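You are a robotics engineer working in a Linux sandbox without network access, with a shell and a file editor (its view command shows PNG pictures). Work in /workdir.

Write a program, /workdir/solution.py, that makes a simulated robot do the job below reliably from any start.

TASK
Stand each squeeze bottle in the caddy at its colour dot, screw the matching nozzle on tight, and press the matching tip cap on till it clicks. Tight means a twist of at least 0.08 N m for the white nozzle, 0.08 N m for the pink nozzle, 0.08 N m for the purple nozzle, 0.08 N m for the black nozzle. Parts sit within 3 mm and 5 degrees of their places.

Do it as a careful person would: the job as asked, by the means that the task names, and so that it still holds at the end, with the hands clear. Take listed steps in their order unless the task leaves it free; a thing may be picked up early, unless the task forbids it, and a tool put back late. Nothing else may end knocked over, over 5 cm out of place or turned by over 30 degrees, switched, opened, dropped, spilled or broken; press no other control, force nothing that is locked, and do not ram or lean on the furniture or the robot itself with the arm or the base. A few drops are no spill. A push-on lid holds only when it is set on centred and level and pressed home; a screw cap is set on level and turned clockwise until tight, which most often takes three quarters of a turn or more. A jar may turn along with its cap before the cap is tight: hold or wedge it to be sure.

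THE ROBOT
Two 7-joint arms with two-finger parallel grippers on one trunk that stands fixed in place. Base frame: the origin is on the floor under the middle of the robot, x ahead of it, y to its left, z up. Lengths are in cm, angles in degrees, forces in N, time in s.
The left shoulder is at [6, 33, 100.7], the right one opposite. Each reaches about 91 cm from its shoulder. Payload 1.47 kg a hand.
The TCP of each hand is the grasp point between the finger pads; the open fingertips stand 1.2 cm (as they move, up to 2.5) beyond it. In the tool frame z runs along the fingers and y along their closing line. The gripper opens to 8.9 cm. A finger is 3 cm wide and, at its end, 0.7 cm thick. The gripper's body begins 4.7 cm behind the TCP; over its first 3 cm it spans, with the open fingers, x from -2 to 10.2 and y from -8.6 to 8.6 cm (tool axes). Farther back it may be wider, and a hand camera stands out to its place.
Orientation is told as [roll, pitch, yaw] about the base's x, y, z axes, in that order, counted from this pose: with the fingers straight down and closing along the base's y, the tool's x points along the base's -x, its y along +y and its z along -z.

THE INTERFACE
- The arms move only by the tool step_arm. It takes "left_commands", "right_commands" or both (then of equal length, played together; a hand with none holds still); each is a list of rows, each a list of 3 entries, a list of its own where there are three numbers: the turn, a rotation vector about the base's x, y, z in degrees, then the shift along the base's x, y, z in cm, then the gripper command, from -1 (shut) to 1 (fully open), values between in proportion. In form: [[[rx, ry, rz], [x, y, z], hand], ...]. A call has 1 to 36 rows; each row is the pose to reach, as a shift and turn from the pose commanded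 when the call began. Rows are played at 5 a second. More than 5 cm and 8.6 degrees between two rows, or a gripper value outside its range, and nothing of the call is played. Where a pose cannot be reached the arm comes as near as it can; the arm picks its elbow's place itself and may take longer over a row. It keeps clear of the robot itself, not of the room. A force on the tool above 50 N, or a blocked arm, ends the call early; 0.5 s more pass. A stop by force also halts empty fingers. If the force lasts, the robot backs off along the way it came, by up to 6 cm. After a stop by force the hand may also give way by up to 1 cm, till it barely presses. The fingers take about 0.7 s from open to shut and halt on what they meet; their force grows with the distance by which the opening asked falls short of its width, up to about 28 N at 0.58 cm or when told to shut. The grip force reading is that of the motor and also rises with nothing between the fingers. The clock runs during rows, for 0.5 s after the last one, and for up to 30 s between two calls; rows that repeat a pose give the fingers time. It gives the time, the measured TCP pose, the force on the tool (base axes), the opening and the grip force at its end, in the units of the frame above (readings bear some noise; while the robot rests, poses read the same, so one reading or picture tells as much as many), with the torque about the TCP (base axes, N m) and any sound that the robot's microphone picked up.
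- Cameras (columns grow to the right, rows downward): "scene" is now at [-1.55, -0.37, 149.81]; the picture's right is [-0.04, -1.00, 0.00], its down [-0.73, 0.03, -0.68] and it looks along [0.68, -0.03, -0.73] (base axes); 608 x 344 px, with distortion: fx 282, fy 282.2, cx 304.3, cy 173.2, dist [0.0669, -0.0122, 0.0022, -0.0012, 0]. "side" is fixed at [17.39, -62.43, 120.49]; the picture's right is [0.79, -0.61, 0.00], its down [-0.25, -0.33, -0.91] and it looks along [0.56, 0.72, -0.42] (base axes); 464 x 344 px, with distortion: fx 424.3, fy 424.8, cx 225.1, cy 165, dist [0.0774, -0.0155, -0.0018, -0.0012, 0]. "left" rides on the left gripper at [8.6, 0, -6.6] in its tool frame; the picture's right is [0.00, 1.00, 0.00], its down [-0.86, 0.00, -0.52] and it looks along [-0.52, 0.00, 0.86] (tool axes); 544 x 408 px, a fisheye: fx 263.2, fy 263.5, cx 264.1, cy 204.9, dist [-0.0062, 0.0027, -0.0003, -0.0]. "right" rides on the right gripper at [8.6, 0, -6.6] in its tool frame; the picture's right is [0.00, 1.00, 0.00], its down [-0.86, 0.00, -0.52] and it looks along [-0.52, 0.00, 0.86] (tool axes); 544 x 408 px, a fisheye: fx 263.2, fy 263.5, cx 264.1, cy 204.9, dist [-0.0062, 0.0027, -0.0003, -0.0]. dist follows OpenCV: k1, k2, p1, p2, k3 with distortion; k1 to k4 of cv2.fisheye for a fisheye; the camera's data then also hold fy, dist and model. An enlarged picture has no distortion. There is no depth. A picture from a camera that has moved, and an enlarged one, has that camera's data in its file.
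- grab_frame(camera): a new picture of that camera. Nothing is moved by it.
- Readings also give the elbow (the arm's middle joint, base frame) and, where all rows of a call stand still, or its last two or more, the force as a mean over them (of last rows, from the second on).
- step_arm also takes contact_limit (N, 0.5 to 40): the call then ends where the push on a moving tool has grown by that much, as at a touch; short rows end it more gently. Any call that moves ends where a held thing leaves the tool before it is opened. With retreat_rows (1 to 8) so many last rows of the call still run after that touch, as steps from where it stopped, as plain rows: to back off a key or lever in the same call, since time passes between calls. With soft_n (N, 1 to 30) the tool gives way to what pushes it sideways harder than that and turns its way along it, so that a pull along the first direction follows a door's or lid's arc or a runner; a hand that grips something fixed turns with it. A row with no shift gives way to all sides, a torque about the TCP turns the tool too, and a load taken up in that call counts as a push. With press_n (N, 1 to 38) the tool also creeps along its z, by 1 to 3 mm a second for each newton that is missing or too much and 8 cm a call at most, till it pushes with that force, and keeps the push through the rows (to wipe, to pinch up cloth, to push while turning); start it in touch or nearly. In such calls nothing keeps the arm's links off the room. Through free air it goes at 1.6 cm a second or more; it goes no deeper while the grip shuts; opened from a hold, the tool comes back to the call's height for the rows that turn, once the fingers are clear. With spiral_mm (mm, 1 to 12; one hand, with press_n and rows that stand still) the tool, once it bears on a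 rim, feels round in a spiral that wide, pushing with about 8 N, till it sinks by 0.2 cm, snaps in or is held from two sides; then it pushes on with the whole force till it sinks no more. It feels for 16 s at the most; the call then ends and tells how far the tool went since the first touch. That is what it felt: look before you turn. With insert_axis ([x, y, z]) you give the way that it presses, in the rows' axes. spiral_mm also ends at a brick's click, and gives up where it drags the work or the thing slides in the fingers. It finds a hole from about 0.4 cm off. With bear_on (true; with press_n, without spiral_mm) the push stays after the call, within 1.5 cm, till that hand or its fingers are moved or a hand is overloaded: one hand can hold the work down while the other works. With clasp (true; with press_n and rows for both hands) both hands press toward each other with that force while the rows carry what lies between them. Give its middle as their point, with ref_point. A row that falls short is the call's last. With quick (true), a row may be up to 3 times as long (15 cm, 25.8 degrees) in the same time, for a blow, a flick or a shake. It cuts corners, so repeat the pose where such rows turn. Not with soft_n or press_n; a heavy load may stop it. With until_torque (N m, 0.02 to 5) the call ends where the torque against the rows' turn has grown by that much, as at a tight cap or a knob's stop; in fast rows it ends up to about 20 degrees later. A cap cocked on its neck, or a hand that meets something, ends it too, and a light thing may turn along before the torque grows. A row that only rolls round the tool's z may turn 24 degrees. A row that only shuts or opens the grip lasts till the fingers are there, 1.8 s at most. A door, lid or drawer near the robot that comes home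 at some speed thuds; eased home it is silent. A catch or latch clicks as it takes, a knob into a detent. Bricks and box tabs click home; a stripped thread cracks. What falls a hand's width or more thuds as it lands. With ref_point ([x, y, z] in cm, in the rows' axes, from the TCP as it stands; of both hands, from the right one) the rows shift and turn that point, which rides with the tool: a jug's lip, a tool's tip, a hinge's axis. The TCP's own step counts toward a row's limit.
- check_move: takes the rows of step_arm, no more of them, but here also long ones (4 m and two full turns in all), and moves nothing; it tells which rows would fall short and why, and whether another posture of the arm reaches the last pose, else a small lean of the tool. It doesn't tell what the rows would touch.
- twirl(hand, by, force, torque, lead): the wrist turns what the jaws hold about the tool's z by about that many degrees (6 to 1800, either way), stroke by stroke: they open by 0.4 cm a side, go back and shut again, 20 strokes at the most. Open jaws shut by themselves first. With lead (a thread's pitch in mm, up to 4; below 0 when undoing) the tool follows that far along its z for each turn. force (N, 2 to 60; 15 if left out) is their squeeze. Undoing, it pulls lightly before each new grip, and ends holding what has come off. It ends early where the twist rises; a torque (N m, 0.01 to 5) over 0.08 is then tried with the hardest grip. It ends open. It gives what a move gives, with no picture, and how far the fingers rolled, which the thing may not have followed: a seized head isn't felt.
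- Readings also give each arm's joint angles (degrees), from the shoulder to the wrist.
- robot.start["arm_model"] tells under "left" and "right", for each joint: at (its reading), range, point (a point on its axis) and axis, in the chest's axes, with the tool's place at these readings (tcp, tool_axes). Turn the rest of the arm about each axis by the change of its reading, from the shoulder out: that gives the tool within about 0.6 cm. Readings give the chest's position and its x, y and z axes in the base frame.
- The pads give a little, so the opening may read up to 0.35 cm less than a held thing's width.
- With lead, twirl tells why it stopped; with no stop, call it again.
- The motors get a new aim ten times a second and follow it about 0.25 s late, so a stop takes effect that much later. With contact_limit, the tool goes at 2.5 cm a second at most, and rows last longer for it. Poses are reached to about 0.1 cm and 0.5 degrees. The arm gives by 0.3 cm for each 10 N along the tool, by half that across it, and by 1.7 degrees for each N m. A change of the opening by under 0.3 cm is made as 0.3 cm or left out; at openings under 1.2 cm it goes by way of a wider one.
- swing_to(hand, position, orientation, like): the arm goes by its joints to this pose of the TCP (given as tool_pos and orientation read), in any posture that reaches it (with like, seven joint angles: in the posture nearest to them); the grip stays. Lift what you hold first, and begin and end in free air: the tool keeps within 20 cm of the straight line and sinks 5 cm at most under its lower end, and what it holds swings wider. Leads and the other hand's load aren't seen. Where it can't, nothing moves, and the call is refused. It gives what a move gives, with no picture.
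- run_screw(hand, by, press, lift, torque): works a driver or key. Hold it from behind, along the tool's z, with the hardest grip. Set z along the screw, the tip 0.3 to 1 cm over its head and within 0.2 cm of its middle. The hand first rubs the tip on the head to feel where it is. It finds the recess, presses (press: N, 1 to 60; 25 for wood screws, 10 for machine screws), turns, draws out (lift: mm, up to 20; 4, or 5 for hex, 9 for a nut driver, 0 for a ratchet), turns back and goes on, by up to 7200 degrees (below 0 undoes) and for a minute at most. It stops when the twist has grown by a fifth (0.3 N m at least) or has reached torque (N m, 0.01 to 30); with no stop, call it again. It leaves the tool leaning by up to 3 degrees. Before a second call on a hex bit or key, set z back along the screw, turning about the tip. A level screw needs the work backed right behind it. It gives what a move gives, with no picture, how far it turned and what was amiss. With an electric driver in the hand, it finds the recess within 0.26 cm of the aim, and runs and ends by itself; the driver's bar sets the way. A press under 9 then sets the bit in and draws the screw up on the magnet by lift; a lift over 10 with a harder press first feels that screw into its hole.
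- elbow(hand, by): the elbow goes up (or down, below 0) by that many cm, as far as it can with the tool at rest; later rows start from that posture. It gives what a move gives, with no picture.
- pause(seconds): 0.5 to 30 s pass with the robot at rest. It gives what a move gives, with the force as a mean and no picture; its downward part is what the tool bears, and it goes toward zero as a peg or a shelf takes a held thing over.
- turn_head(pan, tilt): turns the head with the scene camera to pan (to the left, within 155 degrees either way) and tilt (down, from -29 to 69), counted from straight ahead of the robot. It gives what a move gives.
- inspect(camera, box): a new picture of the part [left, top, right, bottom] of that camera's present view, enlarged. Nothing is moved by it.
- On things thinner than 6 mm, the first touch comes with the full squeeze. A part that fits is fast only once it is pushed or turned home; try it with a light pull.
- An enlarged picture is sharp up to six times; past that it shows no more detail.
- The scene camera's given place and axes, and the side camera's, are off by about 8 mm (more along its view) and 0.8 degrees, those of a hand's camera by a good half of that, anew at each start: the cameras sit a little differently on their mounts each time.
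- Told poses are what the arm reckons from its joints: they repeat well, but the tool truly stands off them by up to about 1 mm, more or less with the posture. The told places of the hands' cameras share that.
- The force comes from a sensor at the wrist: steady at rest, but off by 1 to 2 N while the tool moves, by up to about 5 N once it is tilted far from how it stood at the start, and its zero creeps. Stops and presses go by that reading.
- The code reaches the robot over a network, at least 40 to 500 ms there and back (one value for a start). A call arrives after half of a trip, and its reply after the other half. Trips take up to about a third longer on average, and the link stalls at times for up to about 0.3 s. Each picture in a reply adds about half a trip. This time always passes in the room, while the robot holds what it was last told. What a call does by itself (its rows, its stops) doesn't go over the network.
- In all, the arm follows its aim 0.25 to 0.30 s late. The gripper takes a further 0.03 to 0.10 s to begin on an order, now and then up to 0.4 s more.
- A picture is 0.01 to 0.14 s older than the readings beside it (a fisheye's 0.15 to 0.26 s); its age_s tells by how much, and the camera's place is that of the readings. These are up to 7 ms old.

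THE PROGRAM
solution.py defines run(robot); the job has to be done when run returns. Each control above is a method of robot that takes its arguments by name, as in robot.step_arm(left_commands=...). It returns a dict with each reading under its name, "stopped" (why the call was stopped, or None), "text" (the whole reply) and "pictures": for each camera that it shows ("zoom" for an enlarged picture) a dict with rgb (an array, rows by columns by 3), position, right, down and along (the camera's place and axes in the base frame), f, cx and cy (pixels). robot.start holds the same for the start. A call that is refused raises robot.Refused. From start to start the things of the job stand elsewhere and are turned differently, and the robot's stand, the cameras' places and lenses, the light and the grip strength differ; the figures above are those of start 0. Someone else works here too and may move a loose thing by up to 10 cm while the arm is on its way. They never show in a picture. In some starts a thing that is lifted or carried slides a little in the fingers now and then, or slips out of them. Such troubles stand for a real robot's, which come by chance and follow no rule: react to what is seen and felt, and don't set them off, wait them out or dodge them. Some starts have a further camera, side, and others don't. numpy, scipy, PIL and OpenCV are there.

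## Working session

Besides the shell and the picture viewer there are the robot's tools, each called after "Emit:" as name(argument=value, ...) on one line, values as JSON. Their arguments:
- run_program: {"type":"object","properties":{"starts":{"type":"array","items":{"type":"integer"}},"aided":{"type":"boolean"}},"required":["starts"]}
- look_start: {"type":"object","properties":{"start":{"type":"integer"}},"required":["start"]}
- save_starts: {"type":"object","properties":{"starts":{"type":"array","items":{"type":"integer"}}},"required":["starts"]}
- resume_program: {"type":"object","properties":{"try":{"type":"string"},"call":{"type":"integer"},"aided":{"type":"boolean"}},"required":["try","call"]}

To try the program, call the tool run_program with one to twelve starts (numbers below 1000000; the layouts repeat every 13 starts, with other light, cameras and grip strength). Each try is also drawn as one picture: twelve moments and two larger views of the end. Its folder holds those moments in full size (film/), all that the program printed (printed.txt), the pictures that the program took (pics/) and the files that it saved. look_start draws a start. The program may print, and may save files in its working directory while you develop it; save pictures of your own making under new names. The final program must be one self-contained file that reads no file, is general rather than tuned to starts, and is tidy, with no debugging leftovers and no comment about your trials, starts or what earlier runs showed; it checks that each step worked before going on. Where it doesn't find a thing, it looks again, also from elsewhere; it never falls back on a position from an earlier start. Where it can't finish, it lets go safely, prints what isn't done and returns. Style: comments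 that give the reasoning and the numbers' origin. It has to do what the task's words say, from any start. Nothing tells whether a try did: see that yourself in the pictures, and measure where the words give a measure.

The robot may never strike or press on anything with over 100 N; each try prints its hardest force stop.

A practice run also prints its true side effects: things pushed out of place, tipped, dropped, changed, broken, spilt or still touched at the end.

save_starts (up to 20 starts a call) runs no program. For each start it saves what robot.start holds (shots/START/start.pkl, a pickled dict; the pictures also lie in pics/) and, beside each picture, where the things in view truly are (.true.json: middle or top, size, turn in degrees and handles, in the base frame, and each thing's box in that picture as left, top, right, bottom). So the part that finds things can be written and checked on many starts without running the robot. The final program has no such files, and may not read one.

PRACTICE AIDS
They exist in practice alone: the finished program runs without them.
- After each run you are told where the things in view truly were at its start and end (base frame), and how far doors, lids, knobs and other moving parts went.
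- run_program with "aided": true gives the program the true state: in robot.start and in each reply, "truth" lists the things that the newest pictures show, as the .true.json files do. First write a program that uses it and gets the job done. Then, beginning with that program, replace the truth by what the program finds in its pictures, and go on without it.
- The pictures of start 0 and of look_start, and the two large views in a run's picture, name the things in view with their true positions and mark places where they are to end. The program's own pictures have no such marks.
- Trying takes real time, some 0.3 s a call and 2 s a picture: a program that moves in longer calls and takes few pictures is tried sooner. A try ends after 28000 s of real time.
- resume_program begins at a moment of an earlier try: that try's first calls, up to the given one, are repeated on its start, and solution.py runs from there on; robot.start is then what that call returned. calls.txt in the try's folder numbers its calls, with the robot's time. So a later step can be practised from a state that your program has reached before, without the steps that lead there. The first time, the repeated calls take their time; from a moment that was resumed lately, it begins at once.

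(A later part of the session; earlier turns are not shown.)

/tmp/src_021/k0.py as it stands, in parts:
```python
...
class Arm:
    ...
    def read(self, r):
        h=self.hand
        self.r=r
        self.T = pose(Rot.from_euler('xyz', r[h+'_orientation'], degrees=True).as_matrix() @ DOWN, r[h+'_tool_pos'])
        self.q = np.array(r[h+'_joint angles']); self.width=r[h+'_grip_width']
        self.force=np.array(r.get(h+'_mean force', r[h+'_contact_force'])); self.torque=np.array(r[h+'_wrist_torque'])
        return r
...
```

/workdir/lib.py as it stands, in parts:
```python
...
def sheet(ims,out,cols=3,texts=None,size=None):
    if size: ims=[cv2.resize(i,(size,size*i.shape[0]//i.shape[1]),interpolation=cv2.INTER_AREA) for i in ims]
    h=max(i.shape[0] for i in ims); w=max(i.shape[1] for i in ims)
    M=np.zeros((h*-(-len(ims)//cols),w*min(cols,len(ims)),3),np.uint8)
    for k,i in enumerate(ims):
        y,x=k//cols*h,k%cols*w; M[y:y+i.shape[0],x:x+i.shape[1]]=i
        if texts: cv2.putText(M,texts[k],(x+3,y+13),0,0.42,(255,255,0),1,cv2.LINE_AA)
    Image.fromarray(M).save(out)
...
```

View /workdir/runs/021_start144/film.png

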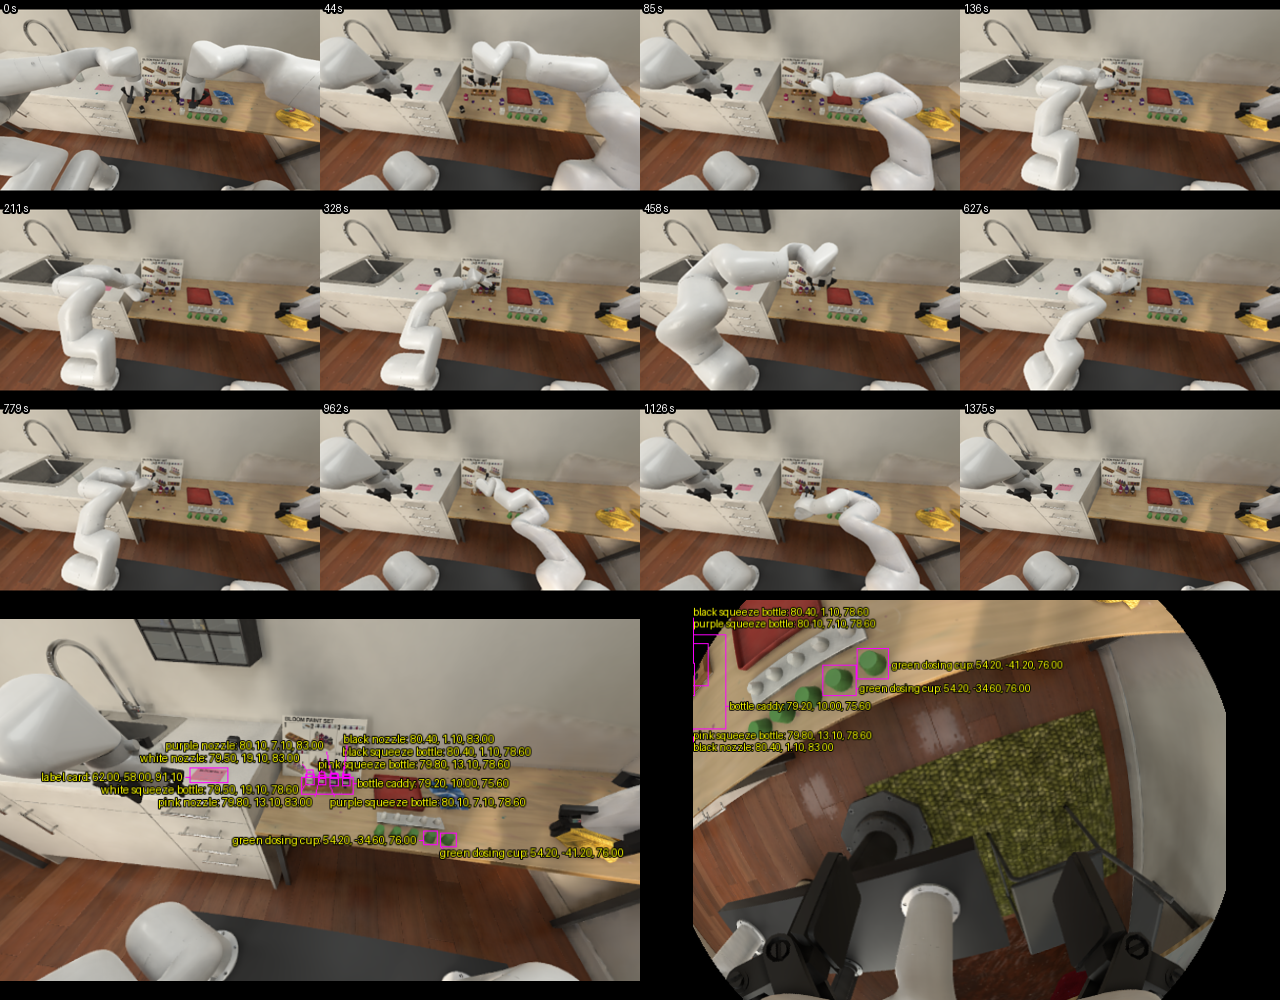

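View /workdir/runs/021_start145/film.png

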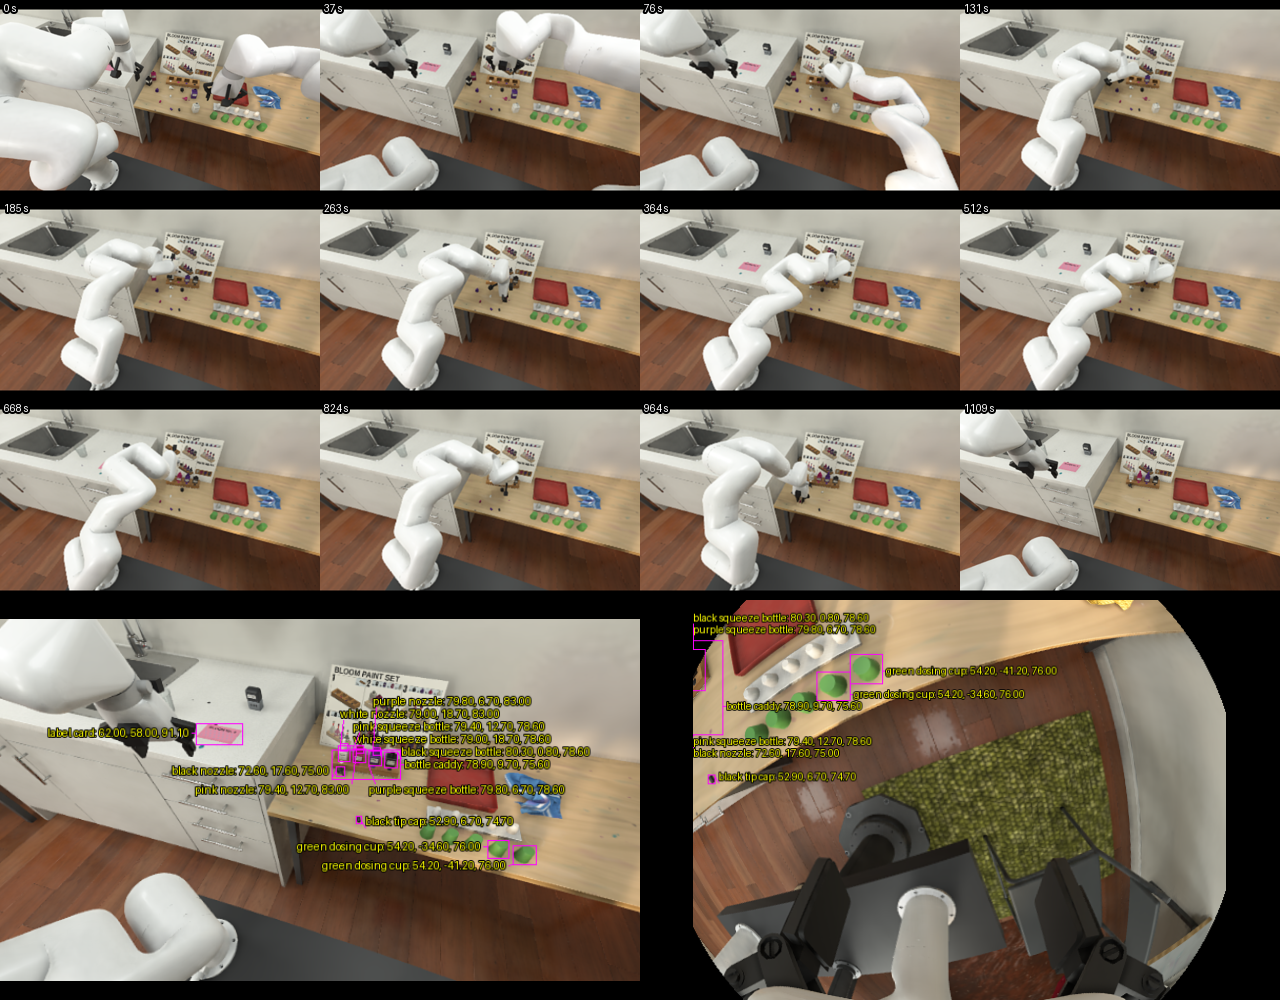

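```bash
cd /workdir && cat src/x_log.py | head -120; for s in 141 144 145 149 150; do echo == $s; grep -n -i "left the\|leaves\|slip\|thud\|stopped" runs/021_start$s/calls.txt | grep -v -i "contact\|torque" | head; done; head -c 1500 runs/021_start145/calls.txt
```

```text
# ================= dev layer (never in the final file)
import pickle, time, sys, os, copy, traceback
np.set_printoptions(precision=2,suppress=True,linewidth=200)
EV=[]; LOG=open('log.txt','w'); TR={}; N=[0]; T0=time.time(); LIMIT=[int(x) for x in open('/workdir/limit.txt').read().split()]
def log(*a): print(f'{N[0]:4d}',*a,file=LOG,flush=True)
_print=print
def print(*a,**k):
    if 'file' not in k: log('>>>',*a)
    _print(*a,**k)
def tkey(t): return (t['centre'],t['yaw'],t['tilt'],t['foot_top_z'])
class Proxy:
    def __init__(s,r): s.r=r; s.Refused=r.Refused; s.start=r.start; s.note(r.start)
    def note(s,r):
        for t in r.get('truth') or []:
            if any(k in t['name'] for k in ('squeeze','nozzle','tip cap','caddy')): TR[t['name']]=t
    def __getattr__(s,name):
        def call(**k):
            N[0]+=1
            if N[0]>LIMIT[0] or time.time()-T0>LIMIT[1]: raise SystemError('dev limit')
            try: r=getattr(s.r,name)(**k)
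            except s.Refused as e: log(name,'REFUSED',str(e)[:200]); raise
            s.note(r); s.last=r; h=k.get('hand') or k.get('camera') or ('left' if 'left_commands' in k else 'right')
            EV.append(('call',N[0],name,{a:b for a,b in k.items() if 'commands' not in a},{a:b for a,b in r.items() if a not in('pictures',)}))
            extra=[l[:170] for l in r['text'].split('\n') if l and not l.startswith(('left_','right_','chest','head','t:','right joints','left joints','stops so','truth'))]
            if name!='inspect':
                g=lambda n:np.array(r[f'{h}_{n}'])
                log(f"{r['t']:.0f}s",name[:2],h[0],len(k.get(h+'_commands',[])),g('tool_pos'),'w',g('grip_width'),'F',np.array(r.get(h+'_mean force',g('contact_force'))),'Mz',g('wrist_torque')[2],
                    ('dq %.0f'%np.abs(g('joint angles')-k['like']).max()) if 'like' in k else '',{a:b for a,b in k.items() if a in('contact_limit','until_torque')} or '',extra or '')
            return r
        return call
_zoom=Arm.zoom
def zoom(s,box,camera):
    v=_zoom(s,box,camera); v.n=N[0]; EV.append(('view',N[0],camera.copy(),s.T.copy(),s.width,s.hand,s.robot.last.get('truth'))); v.truth=s.robot.last.get('truth') or []
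    return v
Arm.zoom=zoom
_fit=fit
def fit(T,sights,shifts,turns=(),pivot=(0,0,0)):
    R,sc=_fit(T,sights,shifts,turns,pivot); fr=sys._getframe(1); who=fr.f_code.co_name.replace('<listcomp>','close_look'); shape=sights[0][1]
    kind=next((k for k in (BOTTLE,NOZZLE,CAP) if k.shape is shape),None); nm=kind.name if kind else 'caddy' if shape is CADDY_MARKS else 'finger'
    if who!='recognise':
        EV.append(('fit',N[0],who,nm,T,R,sc,[(v.n,[(a,[p.points for p in ps]) for a,ps in scr]) for v,_,scr in sights],np.array(shifts),np.array(turns),pivot))
        log('   fit',who,nm,'%.2f'%sc,'moved %.2f %.1f'%apart(T,R),terr(sights[-1][0],kind,R) if nm!='finger' else '')
    return R,sc
def terr(v,kind,T):
    mid=apply(T,kind.middle) if kind else T[:3,3]+UP*1.6
    ts=[t for t in v.truth if (kind.name if kind else 'caddy') in t['name']]
    if not ts: return ''
    t=min(ts,key=lambda t:math.dist(t['centre'],mid)); tilt=math.degrees(math.acos(np.clip(T[2,2],-1,1)))
    return f"{t['name']} err {mid-t['centre']} tilt {tilt:.1f}/{t['tilt']} yaw {wrap(azimuth(T[:3,0] if tilt<45 else T[:3,2])-t['yaw'],90):.1f}"
_rec=recognise
def recognise(view,mask,kind,colour,spot,screens=()):
    sc,T=_rec(view,mask,kind,colour,spot,screens); EV.append(('rec',view.n,kind.name,spot,sc,T,colour)); log('   rec',view.n,colour,kind.name,spot,'%.2f'%sc,terr(view,kind,T) if T is not None else '')
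    return sc,T
_mos=mosaic
def mosaic(views):
    v,s=_mos(views); v.n=-views[-1].n; v.truth=views[0].truth+views[1].truth; EV.append(('mosaic',views[-1].n)); return v,s
KINDS={k.name:k for k in (BOTTLE,NOZZLE,CAP)}
def state(j):
    sc=j.scene
    return dict(n=N[0],start=j.start0,arm=j.arm.hand,arms={h:(a.mount,a.opening,a.held and (a.held[0].name,a.held[1])) for h,a in j.arms.items()},wood=j.wood,
        job=copy.deepcopy({k:getattr(j,k) for k in('tight','parked','turned','troubles','in_doubt')}),other=np.packbits(sc.other),
        scene=copy.deepcopy({k:v for k,v in vars(sc).items() if k in('front','left','caddy','leaflet','pocket','litter')}),
        loose={(k.name,c):T for (k,c),T in sc.loose.items()},built={c:[(k.name,T) for k,T in p] for c,p in sc.built.items()})
def restore(sc,st):
    vars(sc).update(st['scene']); sc.built={c:[(KINDS[k],T) for k,T in p] for c,p in st['built'].items()}
    sc.loose={(KINDS[k],c):T for (k,c),T in st['loose'].items()}; sc.other=np.unpackbits(st['other']).reshape(MAP_CELLS)>0
def wrapm(name):
    f=getattr(Job,name)
    def g(j,*a,**k):
        if name in('survey','screw','pick'): EV.append(('state',N[0],name,state(j)))
        log('==',name,*[getattr(x,'name',x) for x in a if isinstance(x,(str,Kind,int))]); t=time.time()
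        try: return f(j,*a,**k)
        except Trouble: raise
        except Exception: log(traceback.format_exc()); raise
    setattr(Job,name,g)
for _n in ('survey','pick','place','screw','put_down','park','audit'): wrapm(_n)
_init=Job.__init__
def init(j,robot):
    st=None
    if 'arm_model' not in robot.start:
        tr,n=open('/workdir/resume.txt').read().split()[:2]
        st=[e[3] for e in pickle.load(open(f'/workdir/runs/{tr}/ev.pkl','rb')) if e[0]=='state' and e[1]==int(n)][0]
        robot.start={**st['start'],**robot.start,'pictures':st['start']['pictures']}; N[0]=st['n']
    _init(j,robot); j.start0={k:robot.start[k] for k in('arm_model','chest axes','chest position')}
    j.start0['pictures']={h:{**robot.start['pictures'][h],'rgb':np.broadcast_to(np.uint8(0),(408,544,1))} for h in('left','right')}
    if st:
        j.arm=j.arms[st['arm']]; j.wood=st['wood']; vars(j).update(st['job']); restore(j.scene,st)
        for h,(m,o,held) in st['arms'].items(): a=j.arms[h]; a.mount=m; a.opening=o; a.held=held and (KINDS[held[0]],held[1])
Job.__init__=init
_run=run
def run(robot):
    t=time.time()
    try: _run(Proxy(robot))
    finally:
        pickle.dump(EV,open('ev.pkl','wb')); print(f'{N[0]} calls, {time.time()-t:.0f}s real, cpu {time.process_time():.0f}s')

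if len(LIMIT)>2:
    def work(j):
        for t in range(LIMIT[2]):
            j.troubles=t; j.scene.loose={}; n=N[0]
            try: j.survey()
            except Trouble as e: print('trouble',e); continue
            EV.append(('state',N[0],'end',state(j))); out=[]
            for k,c in itertools.product((BOTTLE,NOZZLE,CAP),COLOURS):
                T=j.scene.loose.get((k,c)); t=TR.get(f"{c} {k.name.replace('bottle','squeeze bottle')}")
                if T is None: out.append(f'{c} {k.name} MISSING')
                elif t and (math.dist(apply(T,k.middle),t['centre'])>.6 or lies(T)!=(t['tilt']>45)): out.append(f"{c} {k.name} OFF {apply(T,k.middle)-t['centre']}")
            print(N[0]-n,'calls',out)
    Job.work=work; Job.park=lambda j,f=Job.park: f(j) if j.arm.hand=='left' else None
== 141
== 144
== 145
== 149
== 150
1 1.8 s swing_to
2 3.4 s swing_to
3 5.0 s swing_to
4 6.2 s swing_to
5 7.5 s step_arm
6 9.3 s swing_to
7 10.9 s swing_to
8 12.4 s swing_to
9 13.9 s swing_to
10 15.2 s swing_to
11 16.6 s swing_to
12 18.2 s swing_to
13 19.4 s swing_to
14 20.7 s step_arm
15 21.5 s step_arm
16 22.8 s step_arm
17 22.9 s inspect
18 23.1 s inspect
19 24.5 s step_arm
20 25.7 s step_arm
21 25.8 s inspect
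22 27.2 s step_arm
23 28.4 s step_arm
24 28.6 s inspect
25 31.2 s swing_to
26 32.2 s swing_to
27 33.5 s step_arm
28 35.0 s step_arm
29 35.1 s inspect
30 35.3 s inspect
31 35.8 s inspect
32 37.2 s inspect
33 38.3 s inspect
34 39.6 s inspect
35 40.6 s inspect
36 41.8 s inspect
37 42.9 s inspect
38 43.6 s inspect
39 44.4 s inspect
40 45.1 s inspect
41 45.8 s inspect
42 46.4 s inspect
43 46.9 s inspect
44 47.4 s inspect
45 48.0 s inspect
46 51.5 s step_arm
47 53.2 s swing_to
48 54.8 s swing_to
49 56.1 s step_arm
50 56.2 s inspect
51 57.9 s step_arm
52 62.1 s step_arm
53 63.9 s step_arm
54 65.4 s step_arm
55 67.1 s swing_to
56 68.3 s step_arm
57 68.5 s inspect
58 68.8 s inspect
59 71.2 s step_arm
60 71.3 s inspect
61 71.6 s inspect
62 73.0 s step_arm
63 75.8 s step_arm
64 77.0 s step_arm
65 78.3 s step_arm
66 83.9 s step_arm
67 85.0 s step_arm
68 86.6 s step_arm
69 88.9 s step_arm
70 89.0 s inspect
71 91.0 s swing_to
72 91.9 s swing_to
73 93.2 s step_arm
74 94.5 s step_arm
75 94.6 s inspect
76 94.8 s inspect
77 95.2 s inspect
78 95.8 s inspect
79 96.3 s inspect
80 96.8 s inspect
81 97.2 s inspect
82 97.6 s 
```

```bash
cd /workdir && python - <<'E'
exec(open('lib.py').read())
ims=[];tx=[]
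for s,n in ((144,12),(145,12)):
    fs=sorted(glob.glob(f'runs/021_start{s}/pics/*_zoom.png'),key=lambda f:int(f.split('/')[-1].split('_')[0]))[-n:]
    for f in fs: ims.append(np.array(Image.open(f).convert('RGB'))); tx.append(f'{s} '+f.split('/')[-1])
ims=[cv2.resize(i,(240,240)) for i in ims]
sheet(ims,'v/m.png',6,tx)
E
```

```text
(no output)
```

View /workdir/v/m.png

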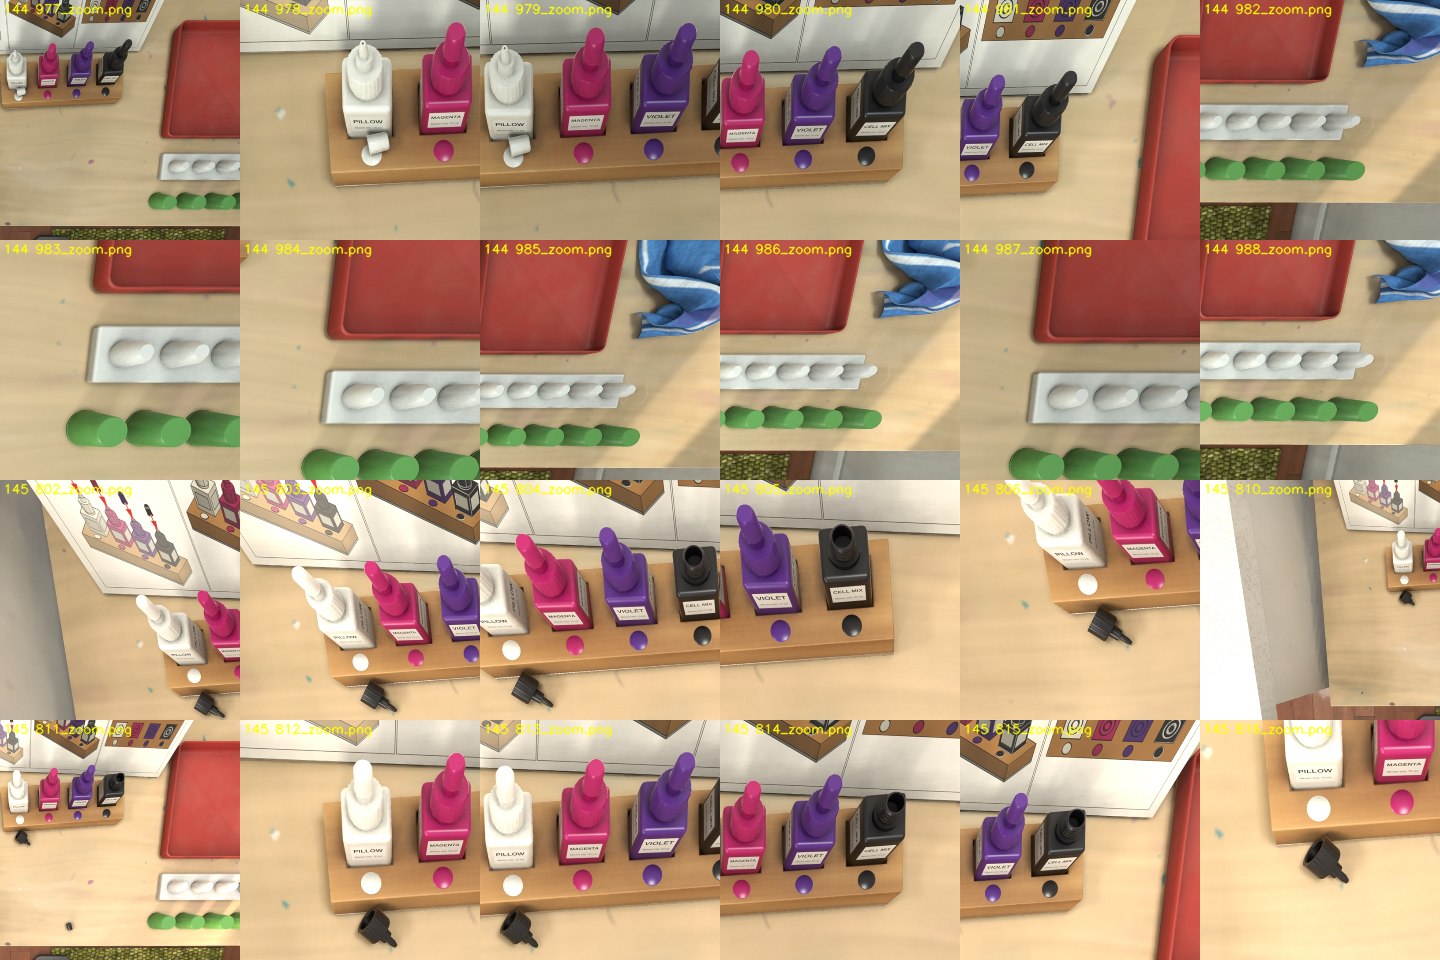

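```bash
cd /workdir && cat t17.py; cat t9.py | head -60; cat ed.py
```

```text
exec(open('t9.py').read().split("def sim")[0])
def mc(s,seed,N):
    rng=np.random.default_rng(seed*100+s); st=pickle.load(open(f'shots/{s}/start.pkl','rb')); th=layout(s)
    kins={h:Kinematics(st,h) for h in ('right','left')}; sc=Scene(); cup=max(th['green dosing cup'],key=lambda t:t['centre'][1])['centre']
    sc.front=cup[0]-6.2; sc.left=cup[1]+52.3; c=th['bottle caddy'][0]; sc.caddy=pose(rot(UP*c['yaw']),[*c['centre'][:2],74]); sc.pocket=dict(zip(COLOURS,range(4))); sc.leaflet=pose(rot(UP*-90),[c['centre'][0]+7,c['centre'][1],74])
    sc.litter=[region(cup[0]-2.5,cup[0]+2.5,-90,cup[1]+2.5,78.7),region(cup[0]+4.5,cup[0]+11,-90,cup[1]-1,78.7),region(cup[0]+13,cup[0]+36,-90,cup[1]-.5,78.7)]
    parts={}
    for k,n in ((BOTTLE,'squeeze bottle'),(NOZZLE,'nozzle'),(CAP,'tip cap')):
        for col in COLOURS:
            t=th[f'{col} {n}'][0]; parts[k,col]=k.resting(t['centre'],t['yaw'],0 if t['tilt']<45 else 90)
    P=Planner(sc,kins)
    for i in range(N):
        k=BOTTLE if seed>=10 else (BOTTLE,NOZZLE,CAP)[i%3]; sc.pocket=dict(zip(COLOURS,rng.permutation(4))); sc.built={c:[] for c in COLOURS}
        for kk in (BOTTLE,NOZZLE,CAP)[:k.level]:
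            for c in COLOURS: sc.built[c].append((kk,P.goal(kk,c)))
        sc.loose={key:T for key,T in parts.items() if key[0].level>=k.level and key!=(k,'pink')}
        wall=rng.random()<.35; tilt=rng.choice(k.tilts,p=[.2,.8] if k is BOTTLE else [.15,.6,.25] if k is NOZZLE else [.15,.7,.15]); bl=sc.blocks(); obst=[b for b in bl if b[6]>74.5]
        while True:
            xy=np.array([rng.uniform(sc.front+3,sc.caddy[0,3]-3),rng.uniform(sc.left-47,sc.left-4)]); az=rng.uniform(0,360)
            if wall: xy=apply(sc.caddy,[rng.uniform(-12,12),-3.75-rng.uniform(0,4),0])[:2]
            T=k.resting(xy,az,tilt); g=clearance(apply(T,k.points),0,obst)
            if g>0 and (not wall or g<.3): break
        for c in COLOURS:
            if c!='pink': del sc.loose[k,c]; sc.built[c].append((k,P.goal(k,c)))
        bl=sc.blocks()
        t=time.time(); r=P.direct(k,'pink',T,bl,'left'); how=f'direct {r[0]:.0f}'
        if r[0]==math.inf: r=P.detour(k,'pink',T,bl); how='detour '+('ends' if abs(pinched(k,r[1],T)[1,2])>.7 else '') if r else 'STUCK'
        print(s,k.name[:3],tilt,'wall' if wall else 'free',xy.round(0),round(az),'gap %.1f'%g,how,'%.0fs'%(time.time()-t),flush=True)
for s in map(int,sys.argv[3:]): mc(s,int(sys.argv[1]),int(sys.argv[2]))
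exec(open('lib.py').read())
def layout(s):
    th={}
    for f in glob.glob(f'shots/{s}/pics/*.true.json'):
        for t in json.load(open(f))['things']: th.setdefault(t['name'],[]).append(t)
    return th
def park_pose(h):
    s=1 if h=='left' else -1; return pose(tool_axes(20*s,15),[33,48*s,110])
def sim(s,seed):
    rng=np.random.default_rng(seed); st=pickle.load(open(f'shots/{s}/start.pkl','rb')); th=layout(s)
    kins={h:Kinematics(st,h) for h in ('right','left')}; sc=Scene(); cup=max(th['green dosing cup'],key=lambda t:t['centre'][1])['centre']
    sc.front=cup[0]-6.2; sc.left=cup[1]+52.3; c=th['bottle caddy'][0]; sc.caddy=pose(rot(UP*c['yaw']),[*c['centre'][:2],74]); sc.pocket=dict(zip(COLOURS,range(4))); sc.leaflet=pose(rot(UP*-90),[c['centre'][0]+7,c['centre'][1],74])
    fixed=[region(cup[0]-2.5,cup[0]+2.5,-90,cup[1]+2.5,78.7),region(cup[0]+4.5,cup[0]+11,-90,cup[1]-1,78.7),region(cup[0]+13,cup[0]+36,-90,cup[1]-.5,78.7)]
    parts={}
    for k,n in ((BOTTLE,'squeeze bottle'),(NOZZLE,'nozzle'),(CAP,'tip cap')):
        for col in COLOURS:
            t=th[f'{col} {n}'][0]; parts[k,col]=k.resting(t['centre'],t['yaw']+180*rng.integers(2)*(t['tilt']>45),0 if t['tilt']<45 else 90)
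    def refresh():
        sc.loose=dict(parts)
        sc.litter=fixed
    P=Planner(sc,kins); refresh(); q={h:Room(kins[h],sc.blocks(),8.9).stances([park_pose(h)])[0][1] for h in kins}; log=[]; at='right'
    def go(h,goal,stances,opening,blocks,held=None):
        t=time.time(); room=Room(kins[h],blocks,opening,held); hops=room.route(q[h],goal,stances,held is not None)
        if hops is None: q[h]=stances[0][1]; return 'NOROUTE'
        tcp=kins[h].links(np.array(hops))[3]; z0=max(kins[h].links(q[h])[3][0,2],goal[2,3]); q[h]=hops[-1]
        return f'{len(hops)}'+(f'^{tcp[:,2].max()-z0:.0f}' if held and tcp[:,2].max()-z0>1.5 else '')
    def use(h):
        nonlocal at
        if h!=at:
            r=go(at,park_pose(at),Room(kins[at],sc.blocks(),8.9).stances([park_pose(at)]),5,sc.blocks()); at=h
            if r=='NOROUTE': log.append('NOPARK')
    for k in (BOTTLE,NOZZLE,CAP):
        todo=list(COLOURS); n=0
        while todo and n<9:
            n+=1; refresh(); t=time.time(); bl={c:sc.blocks(taking=(k,c)) for c in todo}
            plans={c:P.direct(k,c,parts[k,c],bl[c],at) for c in todo}; c=min(todo,key=lambda c:plans[c][0]); T=parts[k,c]
            if plans[c][0]<math.inf:
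                cost,h,tool,op,stn=plans[c]; use(h); r1=go(h,shifted(tool,UP*HOVER),stn,op,sc.blocks()); grip=pinched(k,tool,T)
                del parts[k,c]; refresh(); q[h]=kins[h].follow(q[h],shifted(tool,UP*3)); pl=P.placings(h,k,c,grip)
                for goal,stn in sorted(pl,key=lambda w:effort(q[h],w[1]))[:1]:
                    q0=q[h]; ps=approach(goal@np.linalg.inv(grip)); r2=go(h,ps[0],stn,2*k.radius,sc.blocks(),(k,grip))
                    if r2!='NOROUTE': break
                    q[h]=q0
                for T2 in ps[1:3]: q[h]=kins[h].follow(q[h],T2) if r2!='NOROUTE' else q[h]
                sc.built[c].append((k,goal)); todo.remove(c); lam=math.degrees(math.acos(-grip[2,2]))
                log.append(f'{c[:2]}{k.name[0]}:{h[0]}{cost:.0f}/l{lam:.0f}/{r1},{r2}'+('n' if op<2*k.radius+1 else ''))
                if k is NOZZLE:
                    r=P.strokes(c,goal[:3,3]-UP*.6,h)
                    if not r: log.append('NOSTROKE')
                    else:
                        h,lean,az,sw,stn=r; use(h); log.append(f'[{h[0]} l{lean} {az}>{sw} {go(h,shifted(pinch(NOZZLE,goal[:3,3]-UP*.6,az,lean),UP*HOVER),stn,3.6,sc.blocks())}]')
                    sc.built[c][-1]=(k,shifted(goal,-UP*.75))
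            else:
                for c in todo:
                    r=P.detour(k,c,parts[k,c],bl[c])
                    if r: break
                if not r: log.append(f'STUCK {k.name} {todo}'); break
                h,tool,op,stn,rest=r; use(h); r1=go(h,shifted(tool,UP*HOVER),stn,op,sc.blocks()); grip=pinched(k,tool,parts[k,c]); q[h]=kins[h].follow(q[h],shifted(tool,UP*3))
                tl,stn=min(P.settings(h,k,rest,grip,bl[c]),key=lambda w:effort(q[h],w[1]))
                r2=go(h,shifted(tl,UP*HOVER),stn,2*k.radius,bl[c],(k,grip)); parts[k,c]=rest
def edit(f,*pairs):
    f='/workdir/'+f; s=open(f).read()
    for a,b in pairs:
        if isinstance(a,tuple):
            i=s.index(a[0]); j=s.index(a[1],i) if a[1] else len(s); s=s[:i]+b+s[j:]
        else:
            assert a in s,(f,a); s=s.replace(a,b)
    open(f,'w').write(s)
```

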